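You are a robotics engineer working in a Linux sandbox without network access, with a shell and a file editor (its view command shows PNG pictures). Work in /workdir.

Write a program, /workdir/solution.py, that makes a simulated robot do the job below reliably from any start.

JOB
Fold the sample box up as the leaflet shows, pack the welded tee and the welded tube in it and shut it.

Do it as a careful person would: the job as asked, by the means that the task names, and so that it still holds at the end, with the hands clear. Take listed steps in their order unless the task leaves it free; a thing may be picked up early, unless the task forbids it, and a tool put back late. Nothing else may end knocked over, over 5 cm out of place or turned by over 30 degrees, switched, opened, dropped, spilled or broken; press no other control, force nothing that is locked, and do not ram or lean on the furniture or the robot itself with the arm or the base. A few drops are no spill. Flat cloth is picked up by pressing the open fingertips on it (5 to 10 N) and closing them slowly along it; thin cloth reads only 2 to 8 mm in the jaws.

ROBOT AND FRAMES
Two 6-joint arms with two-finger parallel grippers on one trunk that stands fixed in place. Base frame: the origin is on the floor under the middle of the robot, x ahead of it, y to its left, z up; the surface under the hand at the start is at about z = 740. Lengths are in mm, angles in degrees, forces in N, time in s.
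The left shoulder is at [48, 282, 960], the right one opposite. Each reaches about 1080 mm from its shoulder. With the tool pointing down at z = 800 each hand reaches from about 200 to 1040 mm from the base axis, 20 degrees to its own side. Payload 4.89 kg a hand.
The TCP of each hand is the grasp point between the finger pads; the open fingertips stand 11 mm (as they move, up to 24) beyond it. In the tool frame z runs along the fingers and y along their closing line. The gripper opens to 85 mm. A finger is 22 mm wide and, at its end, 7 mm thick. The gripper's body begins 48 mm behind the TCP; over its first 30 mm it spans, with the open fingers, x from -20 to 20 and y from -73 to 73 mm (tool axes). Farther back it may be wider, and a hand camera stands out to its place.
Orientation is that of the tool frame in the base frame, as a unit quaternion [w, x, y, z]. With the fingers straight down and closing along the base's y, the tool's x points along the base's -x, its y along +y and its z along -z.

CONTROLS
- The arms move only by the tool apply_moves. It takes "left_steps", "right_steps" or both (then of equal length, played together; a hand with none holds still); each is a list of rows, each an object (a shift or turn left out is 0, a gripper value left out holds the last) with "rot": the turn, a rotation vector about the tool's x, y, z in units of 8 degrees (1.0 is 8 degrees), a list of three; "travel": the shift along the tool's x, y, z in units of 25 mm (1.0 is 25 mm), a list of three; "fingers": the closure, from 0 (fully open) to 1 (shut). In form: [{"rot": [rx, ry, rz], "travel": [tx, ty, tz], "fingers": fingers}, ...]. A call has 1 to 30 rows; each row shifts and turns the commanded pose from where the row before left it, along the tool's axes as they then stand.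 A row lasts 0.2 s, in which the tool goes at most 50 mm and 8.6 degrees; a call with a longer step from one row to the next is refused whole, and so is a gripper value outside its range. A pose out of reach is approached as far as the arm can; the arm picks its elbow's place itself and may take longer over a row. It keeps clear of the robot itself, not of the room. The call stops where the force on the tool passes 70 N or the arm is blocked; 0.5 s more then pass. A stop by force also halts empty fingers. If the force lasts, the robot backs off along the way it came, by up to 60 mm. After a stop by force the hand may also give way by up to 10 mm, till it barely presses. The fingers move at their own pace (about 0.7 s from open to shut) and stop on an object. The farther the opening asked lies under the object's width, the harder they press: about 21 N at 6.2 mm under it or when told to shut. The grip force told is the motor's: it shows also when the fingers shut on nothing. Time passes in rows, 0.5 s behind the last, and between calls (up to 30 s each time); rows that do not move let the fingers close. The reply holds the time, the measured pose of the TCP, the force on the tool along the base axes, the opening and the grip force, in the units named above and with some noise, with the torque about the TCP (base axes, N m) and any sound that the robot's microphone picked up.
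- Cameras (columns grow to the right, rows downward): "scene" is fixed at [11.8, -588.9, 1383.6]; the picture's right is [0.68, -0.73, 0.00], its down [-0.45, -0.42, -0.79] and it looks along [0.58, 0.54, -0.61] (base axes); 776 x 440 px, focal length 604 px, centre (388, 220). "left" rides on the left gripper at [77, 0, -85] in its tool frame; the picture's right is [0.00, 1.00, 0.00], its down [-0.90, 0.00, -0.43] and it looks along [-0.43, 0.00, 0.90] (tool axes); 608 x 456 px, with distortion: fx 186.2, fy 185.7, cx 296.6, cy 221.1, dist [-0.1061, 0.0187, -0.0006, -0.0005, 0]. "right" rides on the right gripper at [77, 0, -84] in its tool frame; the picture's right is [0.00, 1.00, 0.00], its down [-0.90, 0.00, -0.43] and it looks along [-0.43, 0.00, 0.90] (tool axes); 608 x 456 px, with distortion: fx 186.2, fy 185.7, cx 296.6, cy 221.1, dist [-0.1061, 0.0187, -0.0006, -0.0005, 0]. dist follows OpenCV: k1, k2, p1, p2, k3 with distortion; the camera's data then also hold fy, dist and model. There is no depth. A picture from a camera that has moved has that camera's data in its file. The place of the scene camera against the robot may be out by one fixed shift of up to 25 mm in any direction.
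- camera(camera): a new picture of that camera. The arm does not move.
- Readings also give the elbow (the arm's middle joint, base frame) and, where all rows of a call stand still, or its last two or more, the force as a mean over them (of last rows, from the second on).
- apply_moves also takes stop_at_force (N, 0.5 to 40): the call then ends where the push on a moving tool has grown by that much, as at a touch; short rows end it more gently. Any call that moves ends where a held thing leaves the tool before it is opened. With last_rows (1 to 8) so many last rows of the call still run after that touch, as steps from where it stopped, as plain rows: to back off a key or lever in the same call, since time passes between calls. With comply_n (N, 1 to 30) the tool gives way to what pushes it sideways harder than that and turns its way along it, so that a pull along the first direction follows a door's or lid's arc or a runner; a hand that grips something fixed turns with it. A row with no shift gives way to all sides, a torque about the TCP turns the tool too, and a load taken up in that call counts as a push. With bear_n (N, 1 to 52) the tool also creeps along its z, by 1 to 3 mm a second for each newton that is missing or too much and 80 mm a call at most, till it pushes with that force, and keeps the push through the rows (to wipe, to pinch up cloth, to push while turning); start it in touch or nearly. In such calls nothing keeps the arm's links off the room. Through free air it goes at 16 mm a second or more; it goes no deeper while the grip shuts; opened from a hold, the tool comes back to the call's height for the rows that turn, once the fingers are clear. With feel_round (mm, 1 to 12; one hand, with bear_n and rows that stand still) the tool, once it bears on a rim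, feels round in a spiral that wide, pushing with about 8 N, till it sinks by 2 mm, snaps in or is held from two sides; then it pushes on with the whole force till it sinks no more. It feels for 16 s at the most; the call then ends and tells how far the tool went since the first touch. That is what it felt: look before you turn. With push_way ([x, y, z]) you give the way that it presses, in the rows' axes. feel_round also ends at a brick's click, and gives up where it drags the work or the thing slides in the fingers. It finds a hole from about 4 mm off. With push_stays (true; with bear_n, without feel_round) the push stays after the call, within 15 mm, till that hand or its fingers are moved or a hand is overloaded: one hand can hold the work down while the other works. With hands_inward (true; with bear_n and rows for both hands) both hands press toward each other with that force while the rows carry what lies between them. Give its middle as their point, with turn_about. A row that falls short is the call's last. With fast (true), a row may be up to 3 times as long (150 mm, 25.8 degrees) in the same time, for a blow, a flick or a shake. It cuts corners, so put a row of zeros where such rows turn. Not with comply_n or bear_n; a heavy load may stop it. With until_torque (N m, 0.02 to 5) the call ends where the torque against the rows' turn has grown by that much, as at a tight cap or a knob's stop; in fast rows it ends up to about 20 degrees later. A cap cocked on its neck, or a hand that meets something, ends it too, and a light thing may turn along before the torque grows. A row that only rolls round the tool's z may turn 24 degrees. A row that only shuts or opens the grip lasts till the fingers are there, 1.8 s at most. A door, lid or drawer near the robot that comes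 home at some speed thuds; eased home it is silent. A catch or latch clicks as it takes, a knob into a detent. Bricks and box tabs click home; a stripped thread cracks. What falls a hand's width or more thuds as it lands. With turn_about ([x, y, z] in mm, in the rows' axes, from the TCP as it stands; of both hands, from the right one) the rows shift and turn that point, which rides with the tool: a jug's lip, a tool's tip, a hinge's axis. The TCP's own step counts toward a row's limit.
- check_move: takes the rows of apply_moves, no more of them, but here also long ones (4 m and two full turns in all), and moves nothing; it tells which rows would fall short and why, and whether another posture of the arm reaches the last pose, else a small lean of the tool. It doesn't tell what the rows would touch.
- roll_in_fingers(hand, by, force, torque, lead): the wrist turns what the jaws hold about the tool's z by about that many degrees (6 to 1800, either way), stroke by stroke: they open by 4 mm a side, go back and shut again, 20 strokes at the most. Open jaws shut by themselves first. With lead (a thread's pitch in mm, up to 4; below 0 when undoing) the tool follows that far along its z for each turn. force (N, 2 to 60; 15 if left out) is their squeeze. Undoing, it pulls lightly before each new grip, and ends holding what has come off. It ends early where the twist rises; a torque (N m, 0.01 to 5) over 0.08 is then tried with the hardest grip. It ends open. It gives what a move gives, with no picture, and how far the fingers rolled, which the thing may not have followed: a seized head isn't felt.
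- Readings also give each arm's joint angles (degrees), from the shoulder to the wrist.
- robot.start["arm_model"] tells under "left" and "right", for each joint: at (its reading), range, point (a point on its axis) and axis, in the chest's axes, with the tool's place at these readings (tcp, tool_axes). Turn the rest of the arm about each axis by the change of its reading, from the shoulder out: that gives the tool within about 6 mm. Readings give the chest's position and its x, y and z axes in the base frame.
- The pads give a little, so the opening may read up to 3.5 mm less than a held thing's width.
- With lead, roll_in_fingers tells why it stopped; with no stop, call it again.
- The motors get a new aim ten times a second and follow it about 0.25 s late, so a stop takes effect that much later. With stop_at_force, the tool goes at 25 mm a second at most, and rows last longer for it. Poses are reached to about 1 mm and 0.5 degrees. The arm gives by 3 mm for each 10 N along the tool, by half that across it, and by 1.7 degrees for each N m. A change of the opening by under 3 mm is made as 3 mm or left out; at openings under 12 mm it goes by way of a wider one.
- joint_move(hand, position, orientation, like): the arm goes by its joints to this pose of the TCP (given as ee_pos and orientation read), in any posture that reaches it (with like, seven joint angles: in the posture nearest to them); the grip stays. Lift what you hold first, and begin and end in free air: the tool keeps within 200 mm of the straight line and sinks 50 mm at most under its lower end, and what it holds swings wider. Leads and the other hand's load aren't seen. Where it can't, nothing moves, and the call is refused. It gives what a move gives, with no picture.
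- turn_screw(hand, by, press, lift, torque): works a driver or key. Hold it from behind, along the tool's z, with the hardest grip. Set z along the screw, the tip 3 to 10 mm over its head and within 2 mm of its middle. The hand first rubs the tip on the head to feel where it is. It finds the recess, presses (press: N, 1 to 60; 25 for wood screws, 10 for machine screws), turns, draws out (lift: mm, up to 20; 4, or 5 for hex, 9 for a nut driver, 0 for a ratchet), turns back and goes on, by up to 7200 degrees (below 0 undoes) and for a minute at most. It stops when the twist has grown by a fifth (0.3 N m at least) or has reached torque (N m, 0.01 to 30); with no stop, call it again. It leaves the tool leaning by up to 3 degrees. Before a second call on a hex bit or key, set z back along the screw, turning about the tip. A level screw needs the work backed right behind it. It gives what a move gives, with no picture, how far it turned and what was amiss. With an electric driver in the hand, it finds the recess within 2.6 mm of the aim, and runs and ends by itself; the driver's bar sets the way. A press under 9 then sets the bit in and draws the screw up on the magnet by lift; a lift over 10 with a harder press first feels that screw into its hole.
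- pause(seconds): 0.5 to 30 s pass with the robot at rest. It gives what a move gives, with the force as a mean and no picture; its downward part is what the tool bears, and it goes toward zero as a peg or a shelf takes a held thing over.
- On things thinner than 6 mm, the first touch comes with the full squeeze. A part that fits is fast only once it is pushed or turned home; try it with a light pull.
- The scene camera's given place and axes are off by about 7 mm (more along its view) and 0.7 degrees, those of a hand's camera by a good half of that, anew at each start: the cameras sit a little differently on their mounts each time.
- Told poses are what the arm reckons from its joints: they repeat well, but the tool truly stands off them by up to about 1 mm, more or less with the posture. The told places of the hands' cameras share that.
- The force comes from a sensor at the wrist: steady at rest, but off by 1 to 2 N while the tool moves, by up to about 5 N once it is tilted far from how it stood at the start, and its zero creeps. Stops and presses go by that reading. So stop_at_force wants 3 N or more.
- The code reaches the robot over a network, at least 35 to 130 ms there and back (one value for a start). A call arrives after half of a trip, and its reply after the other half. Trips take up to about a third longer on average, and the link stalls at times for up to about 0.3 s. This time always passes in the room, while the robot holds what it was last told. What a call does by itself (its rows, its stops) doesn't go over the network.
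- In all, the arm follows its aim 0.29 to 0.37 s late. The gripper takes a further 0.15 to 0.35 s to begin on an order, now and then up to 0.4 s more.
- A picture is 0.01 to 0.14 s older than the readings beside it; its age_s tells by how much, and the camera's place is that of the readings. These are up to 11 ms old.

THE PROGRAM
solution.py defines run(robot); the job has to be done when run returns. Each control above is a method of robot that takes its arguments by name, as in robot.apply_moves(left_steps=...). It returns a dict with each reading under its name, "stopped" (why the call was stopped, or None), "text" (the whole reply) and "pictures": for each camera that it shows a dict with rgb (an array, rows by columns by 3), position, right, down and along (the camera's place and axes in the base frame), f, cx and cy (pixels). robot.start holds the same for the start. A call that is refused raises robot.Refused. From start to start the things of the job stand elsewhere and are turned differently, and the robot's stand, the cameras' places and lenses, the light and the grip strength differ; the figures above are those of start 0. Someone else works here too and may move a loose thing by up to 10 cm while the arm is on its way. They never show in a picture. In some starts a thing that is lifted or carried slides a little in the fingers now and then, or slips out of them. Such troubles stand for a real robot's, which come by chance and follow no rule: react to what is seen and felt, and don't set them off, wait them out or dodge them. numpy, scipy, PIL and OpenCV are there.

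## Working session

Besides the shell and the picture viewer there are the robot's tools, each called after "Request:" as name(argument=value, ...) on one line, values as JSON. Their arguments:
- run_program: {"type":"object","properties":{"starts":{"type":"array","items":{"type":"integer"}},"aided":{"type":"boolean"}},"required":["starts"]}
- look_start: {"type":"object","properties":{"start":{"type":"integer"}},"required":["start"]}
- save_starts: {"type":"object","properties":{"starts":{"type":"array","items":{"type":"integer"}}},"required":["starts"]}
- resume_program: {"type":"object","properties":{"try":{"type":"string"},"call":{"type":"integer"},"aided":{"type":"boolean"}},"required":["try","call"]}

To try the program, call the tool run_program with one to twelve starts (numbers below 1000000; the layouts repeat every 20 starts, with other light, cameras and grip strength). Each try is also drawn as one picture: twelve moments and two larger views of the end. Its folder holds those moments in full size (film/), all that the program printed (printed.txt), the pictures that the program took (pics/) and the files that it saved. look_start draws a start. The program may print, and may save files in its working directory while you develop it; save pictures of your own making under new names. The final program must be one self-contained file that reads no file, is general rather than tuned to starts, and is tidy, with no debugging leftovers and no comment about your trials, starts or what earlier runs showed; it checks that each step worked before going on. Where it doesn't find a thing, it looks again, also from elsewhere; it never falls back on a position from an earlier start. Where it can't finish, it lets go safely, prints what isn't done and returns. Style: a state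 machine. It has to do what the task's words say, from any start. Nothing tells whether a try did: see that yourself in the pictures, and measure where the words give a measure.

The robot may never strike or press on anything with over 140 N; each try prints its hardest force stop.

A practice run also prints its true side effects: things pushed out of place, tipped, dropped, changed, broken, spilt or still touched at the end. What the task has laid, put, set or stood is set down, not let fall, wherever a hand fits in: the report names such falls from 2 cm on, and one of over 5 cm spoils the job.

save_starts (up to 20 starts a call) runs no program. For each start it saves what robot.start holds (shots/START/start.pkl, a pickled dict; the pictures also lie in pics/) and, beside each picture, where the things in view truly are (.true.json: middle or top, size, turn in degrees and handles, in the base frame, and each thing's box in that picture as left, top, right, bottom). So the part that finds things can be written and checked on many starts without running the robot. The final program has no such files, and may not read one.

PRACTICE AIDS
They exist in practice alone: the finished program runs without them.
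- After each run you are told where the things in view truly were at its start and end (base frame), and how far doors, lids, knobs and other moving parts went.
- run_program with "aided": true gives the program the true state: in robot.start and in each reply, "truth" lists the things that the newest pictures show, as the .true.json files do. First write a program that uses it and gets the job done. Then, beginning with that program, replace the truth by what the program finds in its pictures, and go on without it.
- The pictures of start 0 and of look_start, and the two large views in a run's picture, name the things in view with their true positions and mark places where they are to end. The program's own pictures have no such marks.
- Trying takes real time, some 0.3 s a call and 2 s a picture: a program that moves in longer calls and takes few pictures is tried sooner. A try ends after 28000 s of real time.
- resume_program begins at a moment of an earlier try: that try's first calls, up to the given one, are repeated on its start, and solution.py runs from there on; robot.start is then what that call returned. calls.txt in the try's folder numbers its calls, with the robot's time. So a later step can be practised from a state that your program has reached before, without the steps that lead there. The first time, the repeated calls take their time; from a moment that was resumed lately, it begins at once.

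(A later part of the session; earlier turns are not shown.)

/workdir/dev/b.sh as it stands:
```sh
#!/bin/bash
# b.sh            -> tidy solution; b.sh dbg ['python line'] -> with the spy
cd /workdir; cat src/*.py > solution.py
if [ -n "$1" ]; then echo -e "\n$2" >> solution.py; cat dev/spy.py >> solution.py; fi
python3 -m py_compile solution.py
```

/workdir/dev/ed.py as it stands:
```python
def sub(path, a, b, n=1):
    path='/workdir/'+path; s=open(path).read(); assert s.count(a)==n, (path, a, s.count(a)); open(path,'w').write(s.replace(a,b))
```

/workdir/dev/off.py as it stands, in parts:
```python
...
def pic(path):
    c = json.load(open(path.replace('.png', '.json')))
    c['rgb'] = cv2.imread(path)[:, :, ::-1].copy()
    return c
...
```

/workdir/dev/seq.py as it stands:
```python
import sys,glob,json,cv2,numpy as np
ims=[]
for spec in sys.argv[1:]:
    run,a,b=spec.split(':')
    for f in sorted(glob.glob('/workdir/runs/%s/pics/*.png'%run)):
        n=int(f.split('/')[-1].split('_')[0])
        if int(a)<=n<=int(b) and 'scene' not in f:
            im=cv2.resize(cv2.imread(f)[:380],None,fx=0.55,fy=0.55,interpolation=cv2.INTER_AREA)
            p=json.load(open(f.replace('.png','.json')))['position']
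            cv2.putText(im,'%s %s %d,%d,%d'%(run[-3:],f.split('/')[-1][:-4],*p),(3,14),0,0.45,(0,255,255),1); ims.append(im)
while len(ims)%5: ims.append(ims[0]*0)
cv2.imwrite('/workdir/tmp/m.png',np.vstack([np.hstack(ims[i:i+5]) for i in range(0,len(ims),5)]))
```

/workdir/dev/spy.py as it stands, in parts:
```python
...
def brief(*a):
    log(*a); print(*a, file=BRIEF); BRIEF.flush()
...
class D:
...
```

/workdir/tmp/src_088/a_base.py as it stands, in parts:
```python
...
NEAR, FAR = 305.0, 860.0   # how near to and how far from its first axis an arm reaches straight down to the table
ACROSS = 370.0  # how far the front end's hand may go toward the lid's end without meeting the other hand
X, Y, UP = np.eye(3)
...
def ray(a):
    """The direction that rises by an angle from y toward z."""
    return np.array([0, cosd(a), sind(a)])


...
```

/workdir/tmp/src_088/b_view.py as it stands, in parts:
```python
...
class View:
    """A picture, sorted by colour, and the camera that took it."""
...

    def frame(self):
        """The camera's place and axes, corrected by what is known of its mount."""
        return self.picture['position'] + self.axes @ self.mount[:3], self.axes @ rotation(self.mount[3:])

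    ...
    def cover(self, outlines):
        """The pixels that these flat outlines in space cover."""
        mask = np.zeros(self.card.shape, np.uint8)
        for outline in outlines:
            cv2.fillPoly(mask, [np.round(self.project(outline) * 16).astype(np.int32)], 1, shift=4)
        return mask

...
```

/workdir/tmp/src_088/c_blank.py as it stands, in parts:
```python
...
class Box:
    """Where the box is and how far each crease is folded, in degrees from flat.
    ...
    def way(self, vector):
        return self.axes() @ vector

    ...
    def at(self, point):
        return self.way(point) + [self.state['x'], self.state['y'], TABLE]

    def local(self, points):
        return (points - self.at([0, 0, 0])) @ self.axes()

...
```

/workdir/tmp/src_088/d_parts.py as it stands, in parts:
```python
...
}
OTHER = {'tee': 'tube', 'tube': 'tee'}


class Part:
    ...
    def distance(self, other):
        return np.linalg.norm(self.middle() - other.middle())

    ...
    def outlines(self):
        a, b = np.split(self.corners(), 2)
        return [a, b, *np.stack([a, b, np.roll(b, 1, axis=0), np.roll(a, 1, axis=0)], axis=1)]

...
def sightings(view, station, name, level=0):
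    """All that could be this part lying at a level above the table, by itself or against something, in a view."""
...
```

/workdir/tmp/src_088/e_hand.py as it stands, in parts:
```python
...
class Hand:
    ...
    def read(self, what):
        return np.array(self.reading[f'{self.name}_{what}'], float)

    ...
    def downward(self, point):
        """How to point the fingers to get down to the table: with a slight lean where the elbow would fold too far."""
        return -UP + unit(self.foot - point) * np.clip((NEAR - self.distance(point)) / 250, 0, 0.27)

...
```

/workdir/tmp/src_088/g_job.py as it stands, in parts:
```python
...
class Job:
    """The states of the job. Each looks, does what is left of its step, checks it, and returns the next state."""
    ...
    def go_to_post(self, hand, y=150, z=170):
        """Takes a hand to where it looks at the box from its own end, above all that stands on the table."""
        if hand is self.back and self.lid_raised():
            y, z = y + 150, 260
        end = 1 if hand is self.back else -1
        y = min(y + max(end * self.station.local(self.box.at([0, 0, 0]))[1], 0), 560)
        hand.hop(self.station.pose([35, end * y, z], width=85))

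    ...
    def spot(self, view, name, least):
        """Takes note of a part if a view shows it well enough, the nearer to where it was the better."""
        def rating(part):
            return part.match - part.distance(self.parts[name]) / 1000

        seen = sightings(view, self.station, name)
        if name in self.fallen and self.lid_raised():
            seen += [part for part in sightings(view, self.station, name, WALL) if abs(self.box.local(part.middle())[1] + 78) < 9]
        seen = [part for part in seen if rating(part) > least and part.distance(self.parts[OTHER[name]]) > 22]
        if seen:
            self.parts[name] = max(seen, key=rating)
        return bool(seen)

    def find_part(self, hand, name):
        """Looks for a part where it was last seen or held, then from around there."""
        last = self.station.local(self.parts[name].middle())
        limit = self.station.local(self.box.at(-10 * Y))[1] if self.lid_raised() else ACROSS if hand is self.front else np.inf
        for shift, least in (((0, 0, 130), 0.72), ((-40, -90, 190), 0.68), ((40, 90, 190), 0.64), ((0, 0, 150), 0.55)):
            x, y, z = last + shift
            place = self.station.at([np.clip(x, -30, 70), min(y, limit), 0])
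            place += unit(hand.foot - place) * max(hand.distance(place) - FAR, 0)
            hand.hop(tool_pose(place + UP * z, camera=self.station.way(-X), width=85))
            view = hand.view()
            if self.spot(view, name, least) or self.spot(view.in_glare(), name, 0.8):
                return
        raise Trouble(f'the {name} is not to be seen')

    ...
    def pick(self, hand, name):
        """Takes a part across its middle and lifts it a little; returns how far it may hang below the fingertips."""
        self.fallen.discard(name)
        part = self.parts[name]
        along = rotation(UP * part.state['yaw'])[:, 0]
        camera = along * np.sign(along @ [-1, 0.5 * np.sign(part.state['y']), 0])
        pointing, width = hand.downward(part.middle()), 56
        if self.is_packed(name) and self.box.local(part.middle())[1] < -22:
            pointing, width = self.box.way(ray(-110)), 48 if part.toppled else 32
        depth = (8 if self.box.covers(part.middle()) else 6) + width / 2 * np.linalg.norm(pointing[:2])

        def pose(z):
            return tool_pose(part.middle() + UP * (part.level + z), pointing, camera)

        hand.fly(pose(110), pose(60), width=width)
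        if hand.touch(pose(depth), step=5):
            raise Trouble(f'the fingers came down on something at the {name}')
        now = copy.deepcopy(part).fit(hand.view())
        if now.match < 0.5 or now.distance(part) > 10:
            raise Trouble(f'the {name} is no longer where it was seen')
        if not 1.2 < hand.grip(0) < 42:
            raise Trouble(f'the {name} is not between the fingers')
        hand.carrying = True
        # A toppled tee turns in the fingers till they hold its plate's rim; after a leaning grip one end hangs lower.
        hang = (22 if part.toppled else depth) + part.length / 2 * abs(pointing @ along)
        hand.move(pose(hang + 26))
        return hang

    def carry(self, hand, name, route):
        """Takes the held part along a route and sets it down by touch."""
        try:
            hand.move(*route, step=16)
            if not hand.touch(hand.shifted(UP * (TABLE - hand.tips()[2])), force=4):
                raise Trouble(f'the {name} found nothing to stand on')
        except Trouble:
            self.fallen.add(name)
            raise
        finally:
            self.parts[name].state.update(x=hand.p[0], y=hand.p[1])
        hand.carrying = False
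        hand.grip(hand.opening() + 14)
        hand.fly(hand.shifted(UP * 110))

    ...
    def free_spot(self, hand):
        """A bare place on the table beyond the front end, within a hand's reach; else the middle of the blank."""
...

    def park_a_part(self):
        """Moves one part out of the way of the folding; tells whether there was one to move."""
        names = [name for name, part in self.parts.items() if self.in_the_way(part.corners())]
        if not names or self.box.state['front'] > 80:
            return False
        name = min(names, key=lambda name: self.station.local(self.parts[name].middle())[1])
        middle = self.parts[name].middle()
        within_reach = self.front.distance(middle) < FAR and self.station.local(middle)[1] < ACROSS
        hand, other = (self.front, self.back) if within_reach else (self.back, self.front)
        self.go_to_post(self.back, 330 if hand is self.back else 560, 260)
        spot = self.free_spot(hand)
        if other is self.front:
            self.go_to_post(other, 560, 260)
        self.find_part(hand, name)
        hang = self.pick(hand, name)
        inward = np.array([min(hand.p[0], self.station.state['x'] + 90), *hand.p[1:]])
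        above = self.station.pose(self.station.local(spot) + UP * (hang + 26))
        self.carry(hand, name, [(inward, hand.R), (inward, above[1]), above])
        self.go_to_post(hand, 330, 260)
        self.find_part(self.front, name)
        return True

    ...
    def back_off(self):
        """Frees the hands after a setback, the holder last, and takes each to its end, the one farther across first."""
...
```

```bash
cd /workdir; PYTHONPATH=dev python3 - <<'E'
from ed import sub
sub('src/g_job.py', '''        for shift, least in (((0, 0, 130), 0.72), ((-40, -90, 190), 0.68), ((40, 90, 190), 0.64), ((0, 0, 150), 0.55)):
            x, y, z = last + shift
            place = self.station.at([np.clip(x, -30, 70), min(y, limit), 0])
''', '''        shifts = (0, 0, 130), (-40, -90, 190), (40, 90, 190), (100, -30, 200), (0, 0, 150)
        for shift, least in zip(shifts, (0.72, 0.68, 0.64, 0.62, 0.55)):
            x, y, z = last + shift
            # The leaflet leans back, so the higher the hand is, the farther out it may go.
            place = self.station.at([np.clip(x, -30, z), min(y, limit), 0])
''')
sub('src/g_job.py', "pointing, width = hand.downward(part.middle()), 56", "pointing, width = hand.downward(part.middle()), OPENING[name]")
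sub('src/d_parts.py', "OTHER = {'tee': 'tube', 'tube': 'tee'}\n", "OTHER = {'tee': 'tube', 'tube': 'tee'}\nOPENING = {'tee': 52, 'tube': 34}   # how far the fingers open to come down round each part\n")
sub('src/g_job.py', '''        middle = self.parts[name].middle()
        within_reach = self.front.distance(middle) < FAR and self.station.local(middle)[1] < ACROSS
        hand, other = (self.front, self.back) if within_reach else (self.back, self.front)
        self.go_to_post(self.back, 330 if hand is self.back else 560, 260)
        spot = self.free_spot(hand)
        if other is self.front:
            self.go_to_post(other, 560, 260)
        self.find_part(hand, name)
''', '''        hand = self.front if self.front_reaches(name) else self.back
        self.go_to_post(self.back, 330 if hand is self.back else 560, 260)
        spot = self.free_spot(hand)
        if hand is self.back:
            self.go_to_post(self.front, 560, 260)
        self.find_part(hand, name)
        if hand is self.front and not self.front_reaches(name):
            return True
''')
sub('src/g_job.py', '''    def park_a_part(self):''', '''    def front_reaches(self, name):
        middle = self.parts[name].middle()
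        return self.front.distance(middle) < FAR and self.station.local(middle)[1] < ACROSS

    def park_a_part(self):''')
E
cat >> dev/spy.py <<'E'
if globals().get('MOVED'):
    _park = Job.park_a_part
    def park_a_part(job):
        for name in list(MOVED): job.parts[name].state.update(zip('xy', MOVED.pop(name)))
        return _park(job)
    Job.park_a_part = park_a_part
E
awk '$1>=28 && $1<=62' runs/088_start703/calls.txt | tr '\n' ';'; echo; awk '$1>=28 && $1<=62' runs/088_start705/calls.txt | tr '\n' ';'; dev/b.sh dbg "LIMIT=4; STOP=('sides',); MOVED={'tube': (574, 280)}"
```

```text
28 40.8 s camera;29 44.0 s apply_moves;30 44.3 s camera;31 53.4 s apply_moves;32 53.4 s camera;33 56.4 s apply_moves;34 58.3 s apply_moves;35 58.4 s camera;36 61.5 s apply_moves;37 62.4 s apply_moves;38 64.5 s apply_moves;39 64.6 s camera;40 68.9 s apply_moves;41 71.8 s apply_moves;42 71.9 s camera;43 73.1 s pause;44 75.2 s apply_moves;45 76.7 s apply_moves;46 77.8 s pause;47 82.1 s apply_moves;48 83.0 s apply_moves;49 85.7 s apply_moves;50 88.2 s apply_moves;51 89.1 s apply_moves;52 89.2 s camera;53 91.6 s apply_moves;54 93.5 s apply_moves;55 93.6 s camera;56 96.8 s apply_moves;57 98.9 s apply_moves;58 98.9 s camera;59 101.5 s apply_moves;60 101.6 s camera;61 104.6 s apply_moves;62 104.7 s camera;
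28 41.6 s camera;29 44.4 s apply_moves;30 45.3 s apply_moves;31 45.6 s camera;32 53.9 s apply_moves;33 54.0 s camera;34 57.5 s apply_moves;35 59.5 s apply_moves;36 59.6 s camera;37 65.0 s apply_moves;38 66.0 s apply_moves;39 66.0 s camera;40 68.4 s apply_moves;41 71.3 s apply_moves;42 71.4 s camera;43 72.7 s pause;44 73.8 s pause;45 75.9 s apply_moves;46 77.5 s apply_moves;47 83.2 s apply_moves;48 84.1 s apply_moves;49 86.9 s apply_moves;50 89.4 s apply_moves;51 89.5 s camera;52 93.5 s apply_moves;53 95.5 s apply_moves;54 95.6 s camera;55 101.0 s apply_moves;56 101.9 s apply_moves;57 102.0 s camera;58 104.3 s apply_moves;59 104.4 s camera;60 106.9 s apply_moves;61 107.0 s camera;62 109.0 s apply_moves;
```

Request:
resume_program(try="088_start703", call=51, aided=true)

```text
start 703: the program ran to its end; ended at 309 s after 118 calls; force stops 0; side effects: none; picture: runs/094_start703/film.png
truly, at the start (base frame, mm): sample box middle [468.0, -41.0, 741.0], turned 17.0 degrees; welded tee middle [327.0, -296.0, 750.0], turned 152.0 degrees; sample box inside top [468.0, -40.0, 743.0], turned 17.0 degrees; welded tube middle [574.0, 280.0, 750.0], turned 84.0 degrees; sample box right front ear middle [610.0, -111.0, 741.0], turned to -0.0 degrees (shut 90.0, open 0.0); sample box inner wall middle [515.0, -196.0, 741.0], turned to -0.0 degrees (shut 90.0, open 0.0); leaflet middle [727.0, 2.0, 873.0], turned -89.0 degrees; sample box wall top middle [507.0, -170.0, 741.0], turned to -0.0 degrees (shut 90.0, open 0.0); sample box front wall middle [499.0, -143.0, 741.0], turned to -0.0 degrees (shut 90.0, open 0.0); sample box right lid wing middle [509.0, 191.0, 741.0], turned to 0.0 degrees (shut 90.0, open 0.0); sample box right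 back ear middle [549.0, 93.0, 742.0], turned to 0.0 degrees (shut 90.0, open 0.0); sample box lid middle [408.0, 157.0, 741.0], turned to 0.0 degrees (shut 90.0, open 0.0); sample box back wall middle [438.0, 60.0, 741.0], turned to -0.0 degrees (shut 90.0, open 0.0); sample box right side middle [580.0, -8.0, 741.0], turned to 0.0 degrees (shut 90.0, open 0.0); sample box lid flap middle [381.0, 249.0, 742.0], turned to 0.0 degrees (shut 90.0, open 0.0); sample box left front ear middle [388.0, -178.0, 742.0], turned to 0.0 degrees (shut 90.0, open 0.0)
truly, at the end (base frame, mm): sample box middle [421.0, -39.0, 742.0], turned 3.0 degrees; welded tee middle [506.0, -363.0, 750.0], turned -180.0 degrees; sample box inside top [420.0, -37.0, 743.0], turned 3.0 degrees; welded tube middle [505.0, -305.0, 750.0], turned 180.0 degrees; sample box inner wall middle [428.0, -200.0, 742.0], turned to -0.0 degrees (shut 90.0, open 0.0); sample box wall top middle [427.0, -173.0, 742.0], turned to -0.0 degrees (shut 90.0, open 0.0); sample box front wall middle [425.0, -145.0, 742.0], turned to 0.4 degrees (shut 90.0, open 0.0); sample box right front ear middle [541.0, -141.0, 742.0], turned to 0.0 degrees (shut 90.0, open 0.0); sample box left front ear middle [310.0, -152.0, 742.0], turned to 0.0 degrees (shut 90.0, open 0.0); sample box right side middle [537.0, -33.0, 742.0], turned to 0.2 degrees (shut 90.0, open 0.0); sample box left side middle [304.0, -44.0, 742.0], turned to 0.2 degrees (shut 90.0, open 0.0); sample box lid flap middle [406.0, 265.0, 742.0], turned to 0.2 degrees (shut 90.0, open 0.0); sample box lid middle [411.0, 168.0, 741.0], turned to 0.0 degrees (shut 90.0, open 0.0); sample box right lid wing middle [516.0, 176.0, 742.0], turned to 0.1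 degrees (shut 90.0, open 0.0); sample box back wall middle [416.0, 67.0, 742.0], turned to -0.0 degrees (shut 90.0, open 0.0); sample box left lid wing middle [305.0, 166.0, 742.0], turned to 0.2 degrees (shut 90.0, open 0.0)
truly, parts that move: sample box right front ear turns from 90 (shut) to 0 (open) degrees: -0 at the start, -0 to -0 on the way, 0 at the end; sample box inner wall turns from 90 (shut) to 0 (open) degrees: -0 at the start, -0 to -0 on the way, -0 at the end; sample box wall top turns from 90 (shut) to 0 (open) degrees: -0 at the start, -0 to -0 on the way, -0 at the end; sample box front wall turns from 90 (shut) to 0 (open) degrees: -0 at the start, -0 to 0.4 on the way, 0.4 at the end; sample box right lid wing turns from 90 (shut) to 0 (open) degrees: 0 at the start, 0 to 0.1 on the way, 0.1 at the end; sample box right back ear turns from 90 (shut) to 0 (open) degrees: 0 at the start, 0 to 0.3 on the way, 0.3 at the end; sample box lid turns from 90 (shut) to 0 (open) degrees: 0 at the start, 0 to 0 on the way, 0 at the end; sample box back wall turns from 90 (shut) to 0 (open) degrees: -0 at the start, -0 to -0 on the way, -0 at the end
```

```bash
cd /workdir; d=$(ls -d runs/*_start703 | tail -1); cut -c1-200 $d/brief.txt; python3 dev/seq.py $(basename $d):95:200
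```

```text
start @468,-41,741/17/0 tee@327,-296,750/152/0 tube@598,202,750/85/0
== survey #0 0s
station 417 -30 -0.1 q1.00 [-4.8 -1.4 -6.5  0.3 -0.3  0.1] [ 1.6 -0.7 -0.7 -0.1  0.4 -0.2]
== clear #39 154s
#41 158s look F q0.98 470,-42/16.7 x+1.6 y-1.4 yaw-0.3 
#47 part tube m0.83 L0 600 202 86 err 2 0 1
#50 pregrip m0.97 moved -1 1 -0
#60 part tube m0.98 L0 506 -304 181 err 0 0 1
#62 212s look F q0.97 470,-43/16.7 x+1.8 y-1.8 yaw-0.3 
#72 228s look F q0.97 425,-43/14.5 x+1.3 y-1.6 yaw-0.5 
#87 254s look F q0.99 451,-41/4.1 x+1.6 y-1.8 yaw+0.1 
#93 part tee m0.99 L0 328 -296 153 err 1 -0 1
#96 pregrip m0.99 moved 0 0 -2
#105 part tee m0.99 L0 507 -364 180 err 1 -2 0
#107 291s look F q0.96 450,-41/4.2 x+1.2 y-1.7 yaw+0.2 
#118 309s look F q0.97 422,-40/2.5 x+1.3 y-0.9 yaw-0.5 
== sides #118 309s
end #118 309s x=421 y=-39 yaw=3 side-=0 side+=0 front=0 back=-0 top=-0 inner=-0 lid=0 flap=0 wing-=0 wing+=0 fe-=0 fe+=0 be-=0 be+=0
```

View /workdir/tmp/m.png

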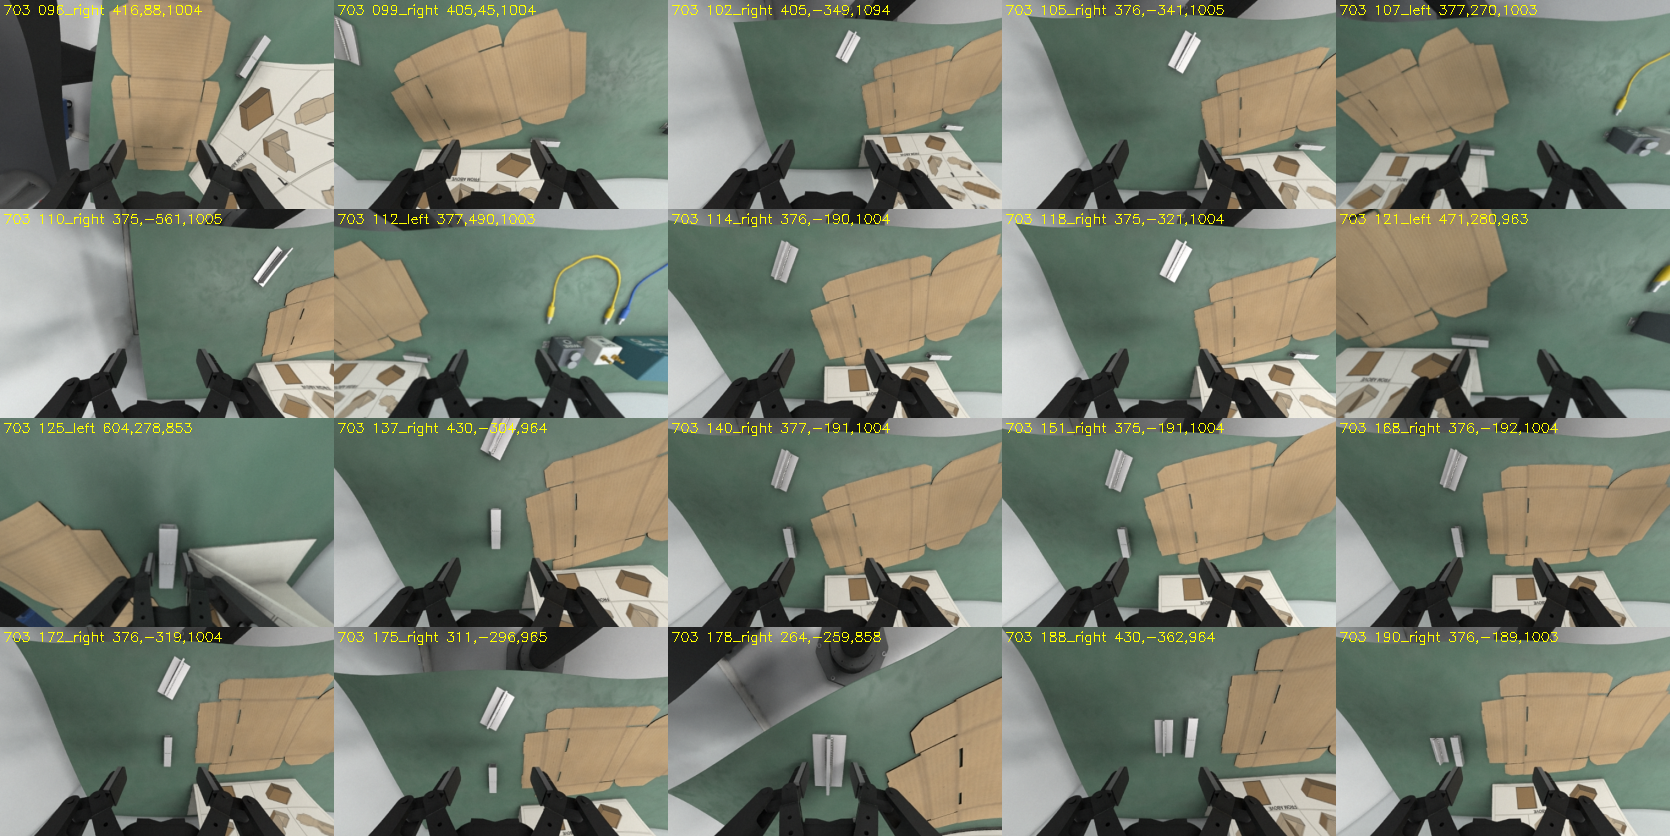

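```bash
cd /workdir; PYTHONPATH=dev python3 - <<'E'
from ed import sub
sub('src/d_parts.py', "OPENING = {'tee': 52, 'tube': 34}   # how far the fingers open to come down round each part\n", "")
sub('src/g_job.py', "pointing, width = hand.downward(part.middle()), OPENING[name]", "pointing, width = hand.downward(part.middle()), 48 if part.toppled else 32")
sub('src/g_job.py', "pointing, width = self.box.way(ray(-110)), 48 if part.toppled else 32", "pointing = self.box.way(ray(-110))")
sub('src/g_job.py', "self.parts[name].state.update(x=hand.p[0], y=hand.p[1])", "self.parts[name].state.update(x=hand.p[0], y=hand.p[1], yaw=np.degrees(np.arctan2(hand.R[1, 0], hand.R[0, 0])))")
sub('src/b_view.py', '''    def frame(self):''', '''    def without(self, outlines):
        """The same view with a known thing counted as table, so that what lies against it stands out."""
        view, known = copy.copy(self), cv2.dilate(self.cover(outlines), np.ones((3, 3), np.uint8)) > 0
        view.other, view.table = self.other & ~known, self.table | known
        return view

    def frame(self):''')
sub('src/g_job.py', '''        seen = sightings(view, self.station, name)
        if name in self.fallen''', '''        other = self.parts[OTHER[name]]
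        seen = sightings(view, self.station, name) + sightings(view.without(other.outlines()), self.station, name)
        if name in self.fallen''')
sub('src/g_job.py', "part.distance(self.parts[OTHER[name]]) > 22]", "part.distance(other) > 22]")
E
cat >> dev/spy.py <<'E'
if globals().get('BESIDE'):
    def pack(job):
        D.job = job; hand = job.front
        def put(name, point):
            hang = job.pick(hand, name)
            job.carry(hand, name, [job.station.pose(job.station.local(point) + UP * (hang + 26))])
        homes = {'tube': job.station.at([70, -290, 0]), 'tee': job.station.at([70, -400, 0])}
        for name in homes:
            job.find_part(hand, name); put(name, homes[name])
        for name, dx, dy, ox, oy in BESIDE:
            brief('-- beside', name, dx, dy)
            try:
                for n in (OTHER[name], name): job.find_part(hand, n)
                target = job.parts[OTHER[name]].middle() + [dx, dy, 0]
                put(name, target)
                job.parts[name].state.update(x=target[0] + ox, y=target[1] + oy)
                brief('staged')
                job.find_part(hand, name); put(name, homes[name])
            except Trouble:
                job.back_off()
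                hand.view(); t = D.T['welded ' + name]['centre']; job.parts[name].state.update(x=t[0], y=t[1])
        raise SystemExit
    Job.pack = pack
E
dev/b.sh dbg "OTHER_TRY=1; RESUME='/workdir/tmp/at_442.pkl'; BESIDE=[('tube',0,33,0,70),('tube',30,-38,-50,-60),('tube',-89,5,0,70),('tee',0,-34,20,-70),('tee',-40,38,40,50),('tee',90,0,-30,-80)]"
```

```text
(no output)
```

Request:
resume_program(try="086_start613", call=442, aided=true)

```text
start 613: the program ran to its end; ended at 1356 s after 167 calls; force stops 0; side effects: none; picture: runs/095_start613/film.png
truly, at the start (base frame, mm): sample box middle [442.0, -124.0, 741.0], turned 21.0 degrees; welded tee middle [348.0, -379.0, 750.0], turned 144.0 degrees; sample box inside top [441.0, -123.0, 743.0], turned 21.0 degrees; welded tube middle [345.0, 311.0, 750.0], turned -29.0 degrees; leaflet middle [716.0, -146.0, 873.0], turned -87.0 degrees; sample box right lid wing middle [464.0, 110.0, 741.0], turned to 0.0 degrees (shut 90.0, open 0.0); sample box inner wall middle [501.0, -275.0, 741.0], turned to 0.0 degrees (shut 90.0, open 0.0); sample box right back ear middle [512.0, 16.0, 741.0], turned to 0.0 degrees (shut 90.0, open 0.0); sample box right front ear middle [589.0, -182.0, 741.0], turned to -0.0 degrees (shut 90.0, open 0.0); sample box wall top middle [491.0, -249.0, 741.0], turned to -0.0 degrees (shut 90.0, open 0.0); sample box front wall middle [481.0, -223.0, 741.0], turned to -0.0 degrees (shut 90.0, open 0.0); sample box lid middle [367.0, 69.0, 741.0], turned to 0.0 degrees (shut 90.0, open 0.0); sample box right side middle [550.0, -82.0, 741.0], turned to 0.0 degrees (shut 90.0, open 0.0); sample box back wall middle [403.0, -25.0, 741.0], turned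 to -0.0 degrees (shut 90.0, open 0.0); sample box lid flap middle [332.0, 159.0, 741.0], turned to 0.0 degrees (shut 90.0, open 0.0); sample box left front ear middle [373.0, -267.0, 741.0], turned to -0.0 degrees (shut 90.0, open 0.0)
truly, at the end (base frame, mm): sample box middle [424.0, -29.0, 741.0], turned -1.0 degrees; welded tee middle [488.0, -429.0, 750.0], turned -180.0 degrees; sample box inside top [424.0, -28.0, 743.0], turned -1.0 degrees; welded tube middle [488.0, -312.0, 750.0], turned 0.0 degrees; sample box lid flap middle [426.0, 132.0, 934.0], turned to 53.6 degrees (shut 90.0, open 0.0); yellow plug middle [443.0, 576.0, 748.0], turned -90.0 degrees; sample box wall top middle [423.0, -108.0, 791.0], turned to 86.5 degrees (shut 90.0, open 0.0); sample box front wall middle [423.0, -111.0, 766.0], turned to 89.4 degrees (shut 90.0, open 0.0); sample box lid middle [426.0, 116.0, 845.0], turned to 28.5 degrees (shut 90.0, open 0.0); sample box inner wall middle [423.0, -104.0, 767.0], turned to 92.6 degrees (shut 90.0, open 0.0); leaflet middle [716.0, -146.0, 873.0], turned -87.0 degrees; sample box left front ear middle [360.0, -107.0, 767.0], turned to 89.6 degrees (shut 90.0, open 0.0); sample box left lid wing middle [343.0, 101.0, 855.0], turned to 103.2 degrees (shut 90.0, open 0.0); sample box right side middle [516.0, -31.0, 766.0], turned to 89.1 degrees (shut 90.0, open 0.0); sample box back wall middle [426.0, 71.0, 758.0], turned to 41.0 degrees (shut 90.0, open 0.0); sample box left side middle [332.0, -28.0, 766.0], turned to 89.0 degrees (shut 90.0, open 0.0)
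truly, parts that move: sample box right lid wing turns from 90 (shut) to 0 (open) degrees: 0 at the start, 0 to 103.2 on the way, 103.2 at the end; sample box inner wall turns from 90 (shut) to 0 (open) degrees: 0 at the start, 0 to 92.6 on the way, 92.6 at the end; sample box right back ear turns from 90 (shut) to 0 (open) degrees: 0 at the start, 0 to 85.2 on the way, 85.2 at the end; sample box right front ear turns from 90 (shut) to 0 (open) degrees: -0 at the start, -0 to -0 on the way, -0 at the end; sample box wall top turns from 90 (shut) to 0 (open) degrees: -0 at the start, -0 to 86.5 on the way, 86.5 at the end; sample box front wall turns from 90 (shut) to 0 (open) degrees: -0 at the start, -0 to 89.4 on the way, 89.4 at the end; sample box lid turns from 90 (shut) to 0 (open) degrees: 0 at the start, 0 to 28.5 on the way, 28.5 at the end; sample box right side turns from 90 (shut) to 0 (open) degrees: 0 at the start, 0 to 89.1 on the way, 89.1 at the end
```

```bash
cd /workdir; d=$(ls -d runs/*_start613 | tail -1); cut -c1-170 $d/brief.txt; dev/b.sh
```

```text
start side-=89 side+=89 front=89 top=86 inner=93 lid=28 flap=54 wing-=103 wing+=103 fe-=90 be+=85 @424,-29,741/-1/0 tee@509,-439,750/180/0 tube@575,-319,750/2/0
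#444 0s look BF q0.87 424,-29/-1.3 x+0.4 y+0.0 yaw-0.3 back=42 lid=27(28) flap=54(54)
#450 part tube m0.75 L0 576 -318 182 err 1 2 0
#453 pregrip m0.83 moved 0 -1 0
#461 part tee m0.99 L0 510 -440 180 err 1 -0 0
#464 pregrip m0.89 moved 0 0 0
-- beside tube 0 33
#471 part tee m0.98 L0 487 -430 180 err 0 0 0
#473 part tube m0.94 L0 488 -321 182 err 0 -1 2
#476 pregrip m0.90 moved -0 1 -2
staged
#486 part tube m0.98 L0 487 -396 180 err 1 1 0
#489 pregrip m0.86 moved -0 -1 -1
-- beside tube 30 -38
#497 part tee m0.96 L0 487 -431 181 err 0 -1 1
#499 part tube m0.94 L0 486 -321 182 err 0 -1 2
#502 pregrip m0.90 moved 0 2 -1
staged
#510 part tube m0.93 L0 518 -470 182 err 0 -1 2
#513 pregrip m0.87 moved -0 1 -2
-- beside tube -89 5
#522 part tee m0.99 L0 487 -430 180 err 0 0 0
#524 part tube m0.94 L0 489 -320 178 err 1 -1 -2
#527 pregrip m0.92 moved 0 1 2
staged
#535 part tube m0.91 L0 398 -426 179 err 0 -1 -1
#538 pregrip m0.83 moved 1 1 1
-- beside tee 0 -34
#545 part tube m0.97 L0 488 -321 180 err 0 0 1
#547 part tee m0.99 L0 488 -430 181 err 0 0 1
#550 pregrip m0.88 moved 0 0 -1
staged
#558 part tee m0.88 L0 483 -356 180 err -6 -1 0
#560 TROUBLE the fingers came down on something at the tee
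-- beside tee -40 38
#570 part tube m0.83 L0 488 -315 182 err 0 0 2
#572 part tee m0.89 L0 488 -352 180 err -2 2 0
#574 TROUBLE the fingers came down on something at the tee
-- beside tee 90 0
#583 part tube m0.89 L0 488 -312 181 err 0 -0 1
#585 part tee m0.91 L0 488 -354 180 err -1 1 0
#588 pregrip m0.88 moved 0 -0 -1
staged
#600 part tee m0.81 L0 578 -312 180 err -0 1 0
#603 pregrip m0.82 moved 0 0 3
end #609 1356s x=424 y=-29 yaw=-1 side-=89 side+=89 front=89 back=41 top=86 inner=93 lid=28 flap=54 wing-=103 wing+=103 fe-=90 be-=85 be+=85
```

```bash
cd /workdir; grep -l "tee@[-0-9,]*/[-0-9]*/1[0-9][0-9]" runs/*/log.txt | tr '\n' ' '; echo; for f in $(grep -l "tee@[-0-9,]*/[-0-9]*/1[0-9][0-9]" runs/*/log.txt); do echo $f; grep -n "tee@[-0-9,]*/[-0-9]*/1[0-9][0-9]\|part tee\|pregrip" $f | cut -c1-140 | awk '/tee@/{f=1} f' | head -5; done | head -80
```

```text
runs/057_start212/log.txt runs/060_start212/log.txt 
runs/057_start212/log.txt
12:#378 947s carry.grip r tip 1 -93 67 F -1 -0 1 w14 oF 0 1 -0 | @524,7,741/-2/0 tee@522,-176,749/4/137 
27:#393 part tee m0.88 L0 524 -180 5 err 2 -4 1
30:#396 pregrip m0.98 moved -2 -0 0
31:#397 978s pick.grip r tip 10 -189 13 F -1 -2 13 w16 oF 1 0 -0 | tee@523,-178,754/5/120 
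43:#410 pregrip m0.96 moved 1 0 0
runs/060_start212/log.txt
12:#378 948s carry.grip r tip 1 -95 68 F -0 -1 0 w14 oF 0 0 -0 | @525,11,741/-2/0 tee@508,-130,749/-16/137 
27:#393 part tee m0.91 L0 509 -125 163 err 1 5 -1
40:#406 part tee m0.88 L0 509 -122 164 err 1 8 0
43:#409 pregrip m0.99 moved 0 0 0
44:#410 1003s pick.grip r tip -11 -145 14 F -1 2 14 w14 oF 0 0 -0 | tee@510,-125,755/-16/118 
```

```bash
cd /workdir; cat > dev/ttop.py <<'E'
exec(open('/workdir/dev/off.py').read())
station = Box(524, 0, 0, 1)
for run, at in (('057_start212', (522, -176)), ('060_start212', (508, -130))):
    for f in sorted(glob.glob(f'runs/{run}/pics/*right.png'))[:22]:
        p = pic(f); v = View(p, np.zeros(6))
        s = [q for q in sightings(v, station, 'tee') if np.hypot(q.state['x'] - at[0], q.state['y'] - at[1]) < 25]
        if s: print(f[5:], np.round(p['position']), 'upright', max([round(q.match, 2) for q in s if not q.toppled], default=0), 'toppled', max([round(q.match, 2) for q in s if q.toppled], default=0))
E
python3 dev/ttop.py
```

```text
057_start212/pics/436_right.png [444. -83. 916.] upright 0.75 toppled 0.9
057_start212/pics/447_right.png [ 474. -150. 1004.] upright 0.79 toppled 0.89
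057_start212/pics/449_right.png [442. -87. 964.] upright 0.77 toppled 0.89
057_start212/pics/452_right.png [ 447. -186.  855.] upright 0.85 toppled 0.89
060_start212/pics/436_right.png [444. -84. 917.] upright 0.91 toppled 0.87
060_start212/pics/447_right.png [ 474. -150. 1005.] upright 0.84 toppled 0.78
060_start212/pics/449_right.png [442. -88. 964.] upright 0.91 toppled 0.87
060_start212/pics/461_right.png [ 474. -149. 1005.] upright 0.83 toppled 0.85
060_start212/pics/463_right.png [ 432. -124.  964.] upright 0.81 toppled 0.89
060_start212/pics/466_right.png [ 436. -101.  857.] upright 0.86 toppled 0.88
```

```bash
cd /workdir; PYTHONPATH=dev python3 - <<'E'
from ed import sub
sub('src/g_job.py', """            pointing = self.box.way(ray(-110))
""", """            pointing = self.box.way(ray(-110))
        elif name == 'tee' and not part.toppled and part.distance(self.parts['tube']) < 70:
            width = 18   # just round the web, clear of the tube
""")
E
dev/b.sh dbg "OTHER_TRY=1; RESUME='/workdir/tmp/at_442.pkl'; BESIDE=[('tee',0,-34,20,-70),('tee',-40,38,40,50),('tee',10,33,-60,50),('tee',-20,-40,50,-60),('tee',45,-33,-30,-80)]"
```

```text
(no output)
```

Request:
resume_program(try="086_start613", call=442, aided=true)

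```text
start 613: the program ran to its end; ended at 1325 s after 144 calls; force stops 0; side effects: none; picture: runs/096_start613/film.png
truly, at the start (base frame, mm): sample box middle [442.0, -124.0, 741.0], turned 21.0 degrees; welded tee middle [348.0, -379.0, 750.0], turned 144.0 degrees; sample box inside top [441.0, -123.0, 743.0], turned 21.0 degrees; welded tube middle [345.0, 311.0, 750.0], turned -29.0 degrees; leaflet middle [716.0, -146.0, 873.0], turned -87.0 degrees; sample box right lid wing middle [464.0, 110.0, 741.0], turned to 0.0 degrees (shut 90.0, open 0.0); sample box inner wall middle [501.0, -275.0, 741.0], turned to 0.0 degrees (shut 90.0, open 0.0); sample box right back ear middle [512.0, 16.0, 741.0], turned to 0.0 degrees (shut 90.0, open 0.0); sample box right front ear middle [589.0, -182.0, 741.0], turned to -0.0 degrees (shut 90.0, open 0.0); sample box wall top middle [491.0, -249.0, 741.0], turned to -0.0 degrees (shut 90.0, open 0.0); sample box front wall middle [481.0, -223.0, 741.0], turned to -0.0 degrees (shut 90.0, open 0.0); sample box lid middle [367.0, 69.0, 741.0], turned to 0.0 degrees (shut 90.0, open 0.0); sample box right side middle [550.0, -82.0, 741.0], turned to 0.0 degrees (shut 90.0, open 0.0); sample box back wall middle [403.0, -25.0, 741.0], turned to -0.0 degrees (shut 90.0, open 0.0); sample box lid flap middle [332.0, 159.0, 741.0], turned to 0.0 degrees (shut 90.0, open 0.0); sample box left front ear middle [373.0, -267.0, 741.0], turned to -0.0 degrees (shut 90.0, open 0.0)
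truly, at the end (base frame, mm): sample box middle [424.0, -29.0, 741.0], turned -1.0 degrees; welded tee middle [488.0, -430.0, 750.0], turned -180.0 degrees; sample box inside top [424.0, -28.0, 743.0], turned -1.0 degrees; welded tube middle [488.0, -321.0, 750.0], turned 0.0 degrees; sample box lid flap middle [426.0, 132.0, 934.0], turned to 53.6 degrees (shut 90.0, open 0.0); sample box lid middle [426.0, 116.0, 845.0], turned to 28.5 degrees (shut 90.0, open 0.0); sample box left lid wing middle [343.0, 101.0, 855.0], turned to 103.2 degrees (shut 90.0, open 0.0); sample box back wall middle [426.0, 71.0, 758.0], turned to 41.0 degrees (shut 90.0, open 0.0); sample box right back ear middle [490.0, 50.0, 766.0], turned to 85.2 degrees (shut 90.0, open 0.0); sample box wall top middle [423.0, -108.0, 791.0], turned to 86.5 degrees (shut 90.0, open 0.0); sample box left back ear middle [361.0, 52.0, 766.0], turned to 85.1 degrees (shut 90.0, open 0.0); sample box front wall middle [423.0, -111.0, 766.0], turned to 89.4 degrees (shut 90.0, open 0.0); sample box inner wall middle [423.0, -104.0, 767.0], turned to 92.6 degrees (shut 90.0, open 0.0); leaflet middle [716.0, -146.0, 873.0], turned -87.0 degrees; sample box left front ear middle [360.0, -107.0, 767.0], turned to 89.6 degrees (shut 90.0, open 0.0); sample box right side middle [516.0, -31.0, 766.0], turned to 89.1 degrees (shut 90.0, open 0.0)
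truly, parts that move: sample box right lid wing turns from 90 (shut) to 0 (open) degrees: 0 at the start, 0 to 103.2 on the way, 103.2 at the end; sample box inner wall turns from 90 (shut) to 0 (open) degrees: 0 at the start, 0 to 92.6 on the way, 92.6 at the end; sample box right back ear turns from 90 (shut) to 0 (open) degrees: 0 at the start, 0 to 85.2 on the way, 85.2 at the end; sample box right front ear turns from 90 (shut) to 0 (open) degrees: -0 at the start, -0 to -0 on the way, -0 at the end; sample box wall top turns from 90 (shut) to 0 (open) degrees: -0 at the start, -0 to 86.5 on the way, 86.5 at the end; sample box front wall turns from 90 (shut) to 0 (open) degrees: -0 at the start, -0 to 89.4 on the way, 89.4 at the end; sample box lid turns from 90 (shut) to 0 (open) degrees: 0 at the start, 0 to 28.5 on the way, 28.5 at the end; sample box right side turns from 90 (shut) to 0 (open) degrees: 0 at the start, 0 to 89.1 on the way, 89.1 at the end
```

```bash
cd /workdir; d=$(ls -d runs/*_start613 | tail -1); cut -c1-170 $d/brief.txt; dev/b.sh; awk 'length>130' solution.py
```

```text
start side-=89 side+=89 front=89 top=86 inner=93 lid=28 flap=54 wing-=103 wing+=103 fe-=90 be+=85 @424,-29,741/-1/0 tee@509,-439,750/180/0 tube@575,-319,750/2/0
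#444 0s look BF q0.87 424,-29/-1.3 x+0.4 y+0.0 yaw-0.3 back=42 lid=27(28) flap=54(54)
#446 part tube m0.79 L0 575 -318 2 err 0 1 0
#449 pregrip m0.84 moved 2 -0 -1
#457 part tee m0.98 L0 508 -440 181 err -0 -0 1
#460 pregrip m0.87 moved 2 0 -2
-- beside tee 0 -34
#468 part tube m0.95 L0 486 -321 180 err -2 0 -1
#470 part tee m0.98 L0 489 -430 180 err 0 0 -0
#473 pregrip m0.87 moved 1 0 -1
staged
#481 part tee m0.87 L0 479 -355 179 err -7 -0 -1
#484 pregrip m0.76 moved 8 1 0
-- beside tee -40 38
#492 part tube m0.96 L0 488 -321 182 err 0 0 1
#494 part tee m0.99 L0 496 -430 180 err 0 0 0
#497 pregrip m0.88 moved 0 0 0
staged
#505 part tee m0.97 L0 447 -282 180 err 0 1 0
#508 pregrip m0.84 moved 0 -1 1
-- beside tee 10 33
#516 part tube m0.96 L0 486 -321 180 err -2 0 -1
#518 part tee m0.97 L0 486 -429 180 err -0 1 0
#521 pregrip m0.88 moved 2 0 0
staged
#529 part tee m0.99 L0 498 -287 179 err 0 1 -1
#532 pregrip m0.79 moved 0 -0 2
-- beside tee -20 -40
#540 part tube m0.95 L0 488 -322 181 err 0 -1 1
#542 part tee m0.98 L0 488 -430 180 err 0 -1 0
#545 pregrip m0.89 moved 0 1 0
staged
#553 part tee m0.91 L0 467 -360 184 err 0 2 4
#556 pregrip m0.78 moved 1 -2 -4
-- beside tee 45 -33
#564 part tube m0.95 L0 488 -321 182 err 0 0 2
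#566 part tee m0.98 L0 488 -430 181 err 0 0 1
#569 pregrip m0.88 moved 0 1 -1
staged
#577 part tee m0.97 L0 532 -354 182 err -0 0 2
#580 pregrip m0.77 moved 1 0 -2
end #586 1325s x=424 y=-29 yaw=-1 side-=89 side+=89 front=89 back=41 top=86 inner=93 lid=28 flap=54 wing-=103 wing+=103 fe-=90 be-=85 be+=85
```

```bash
cd /workdir; dev/b.sh; md5sum solution.py; cp solution.py tmp/final_097.py; cp -r src tmp/src_097
grep -c "spy\|brief(" solution.py
```

```text
fe4c1fb7886bd4e9446bbada5a510036  solution.py
0
```

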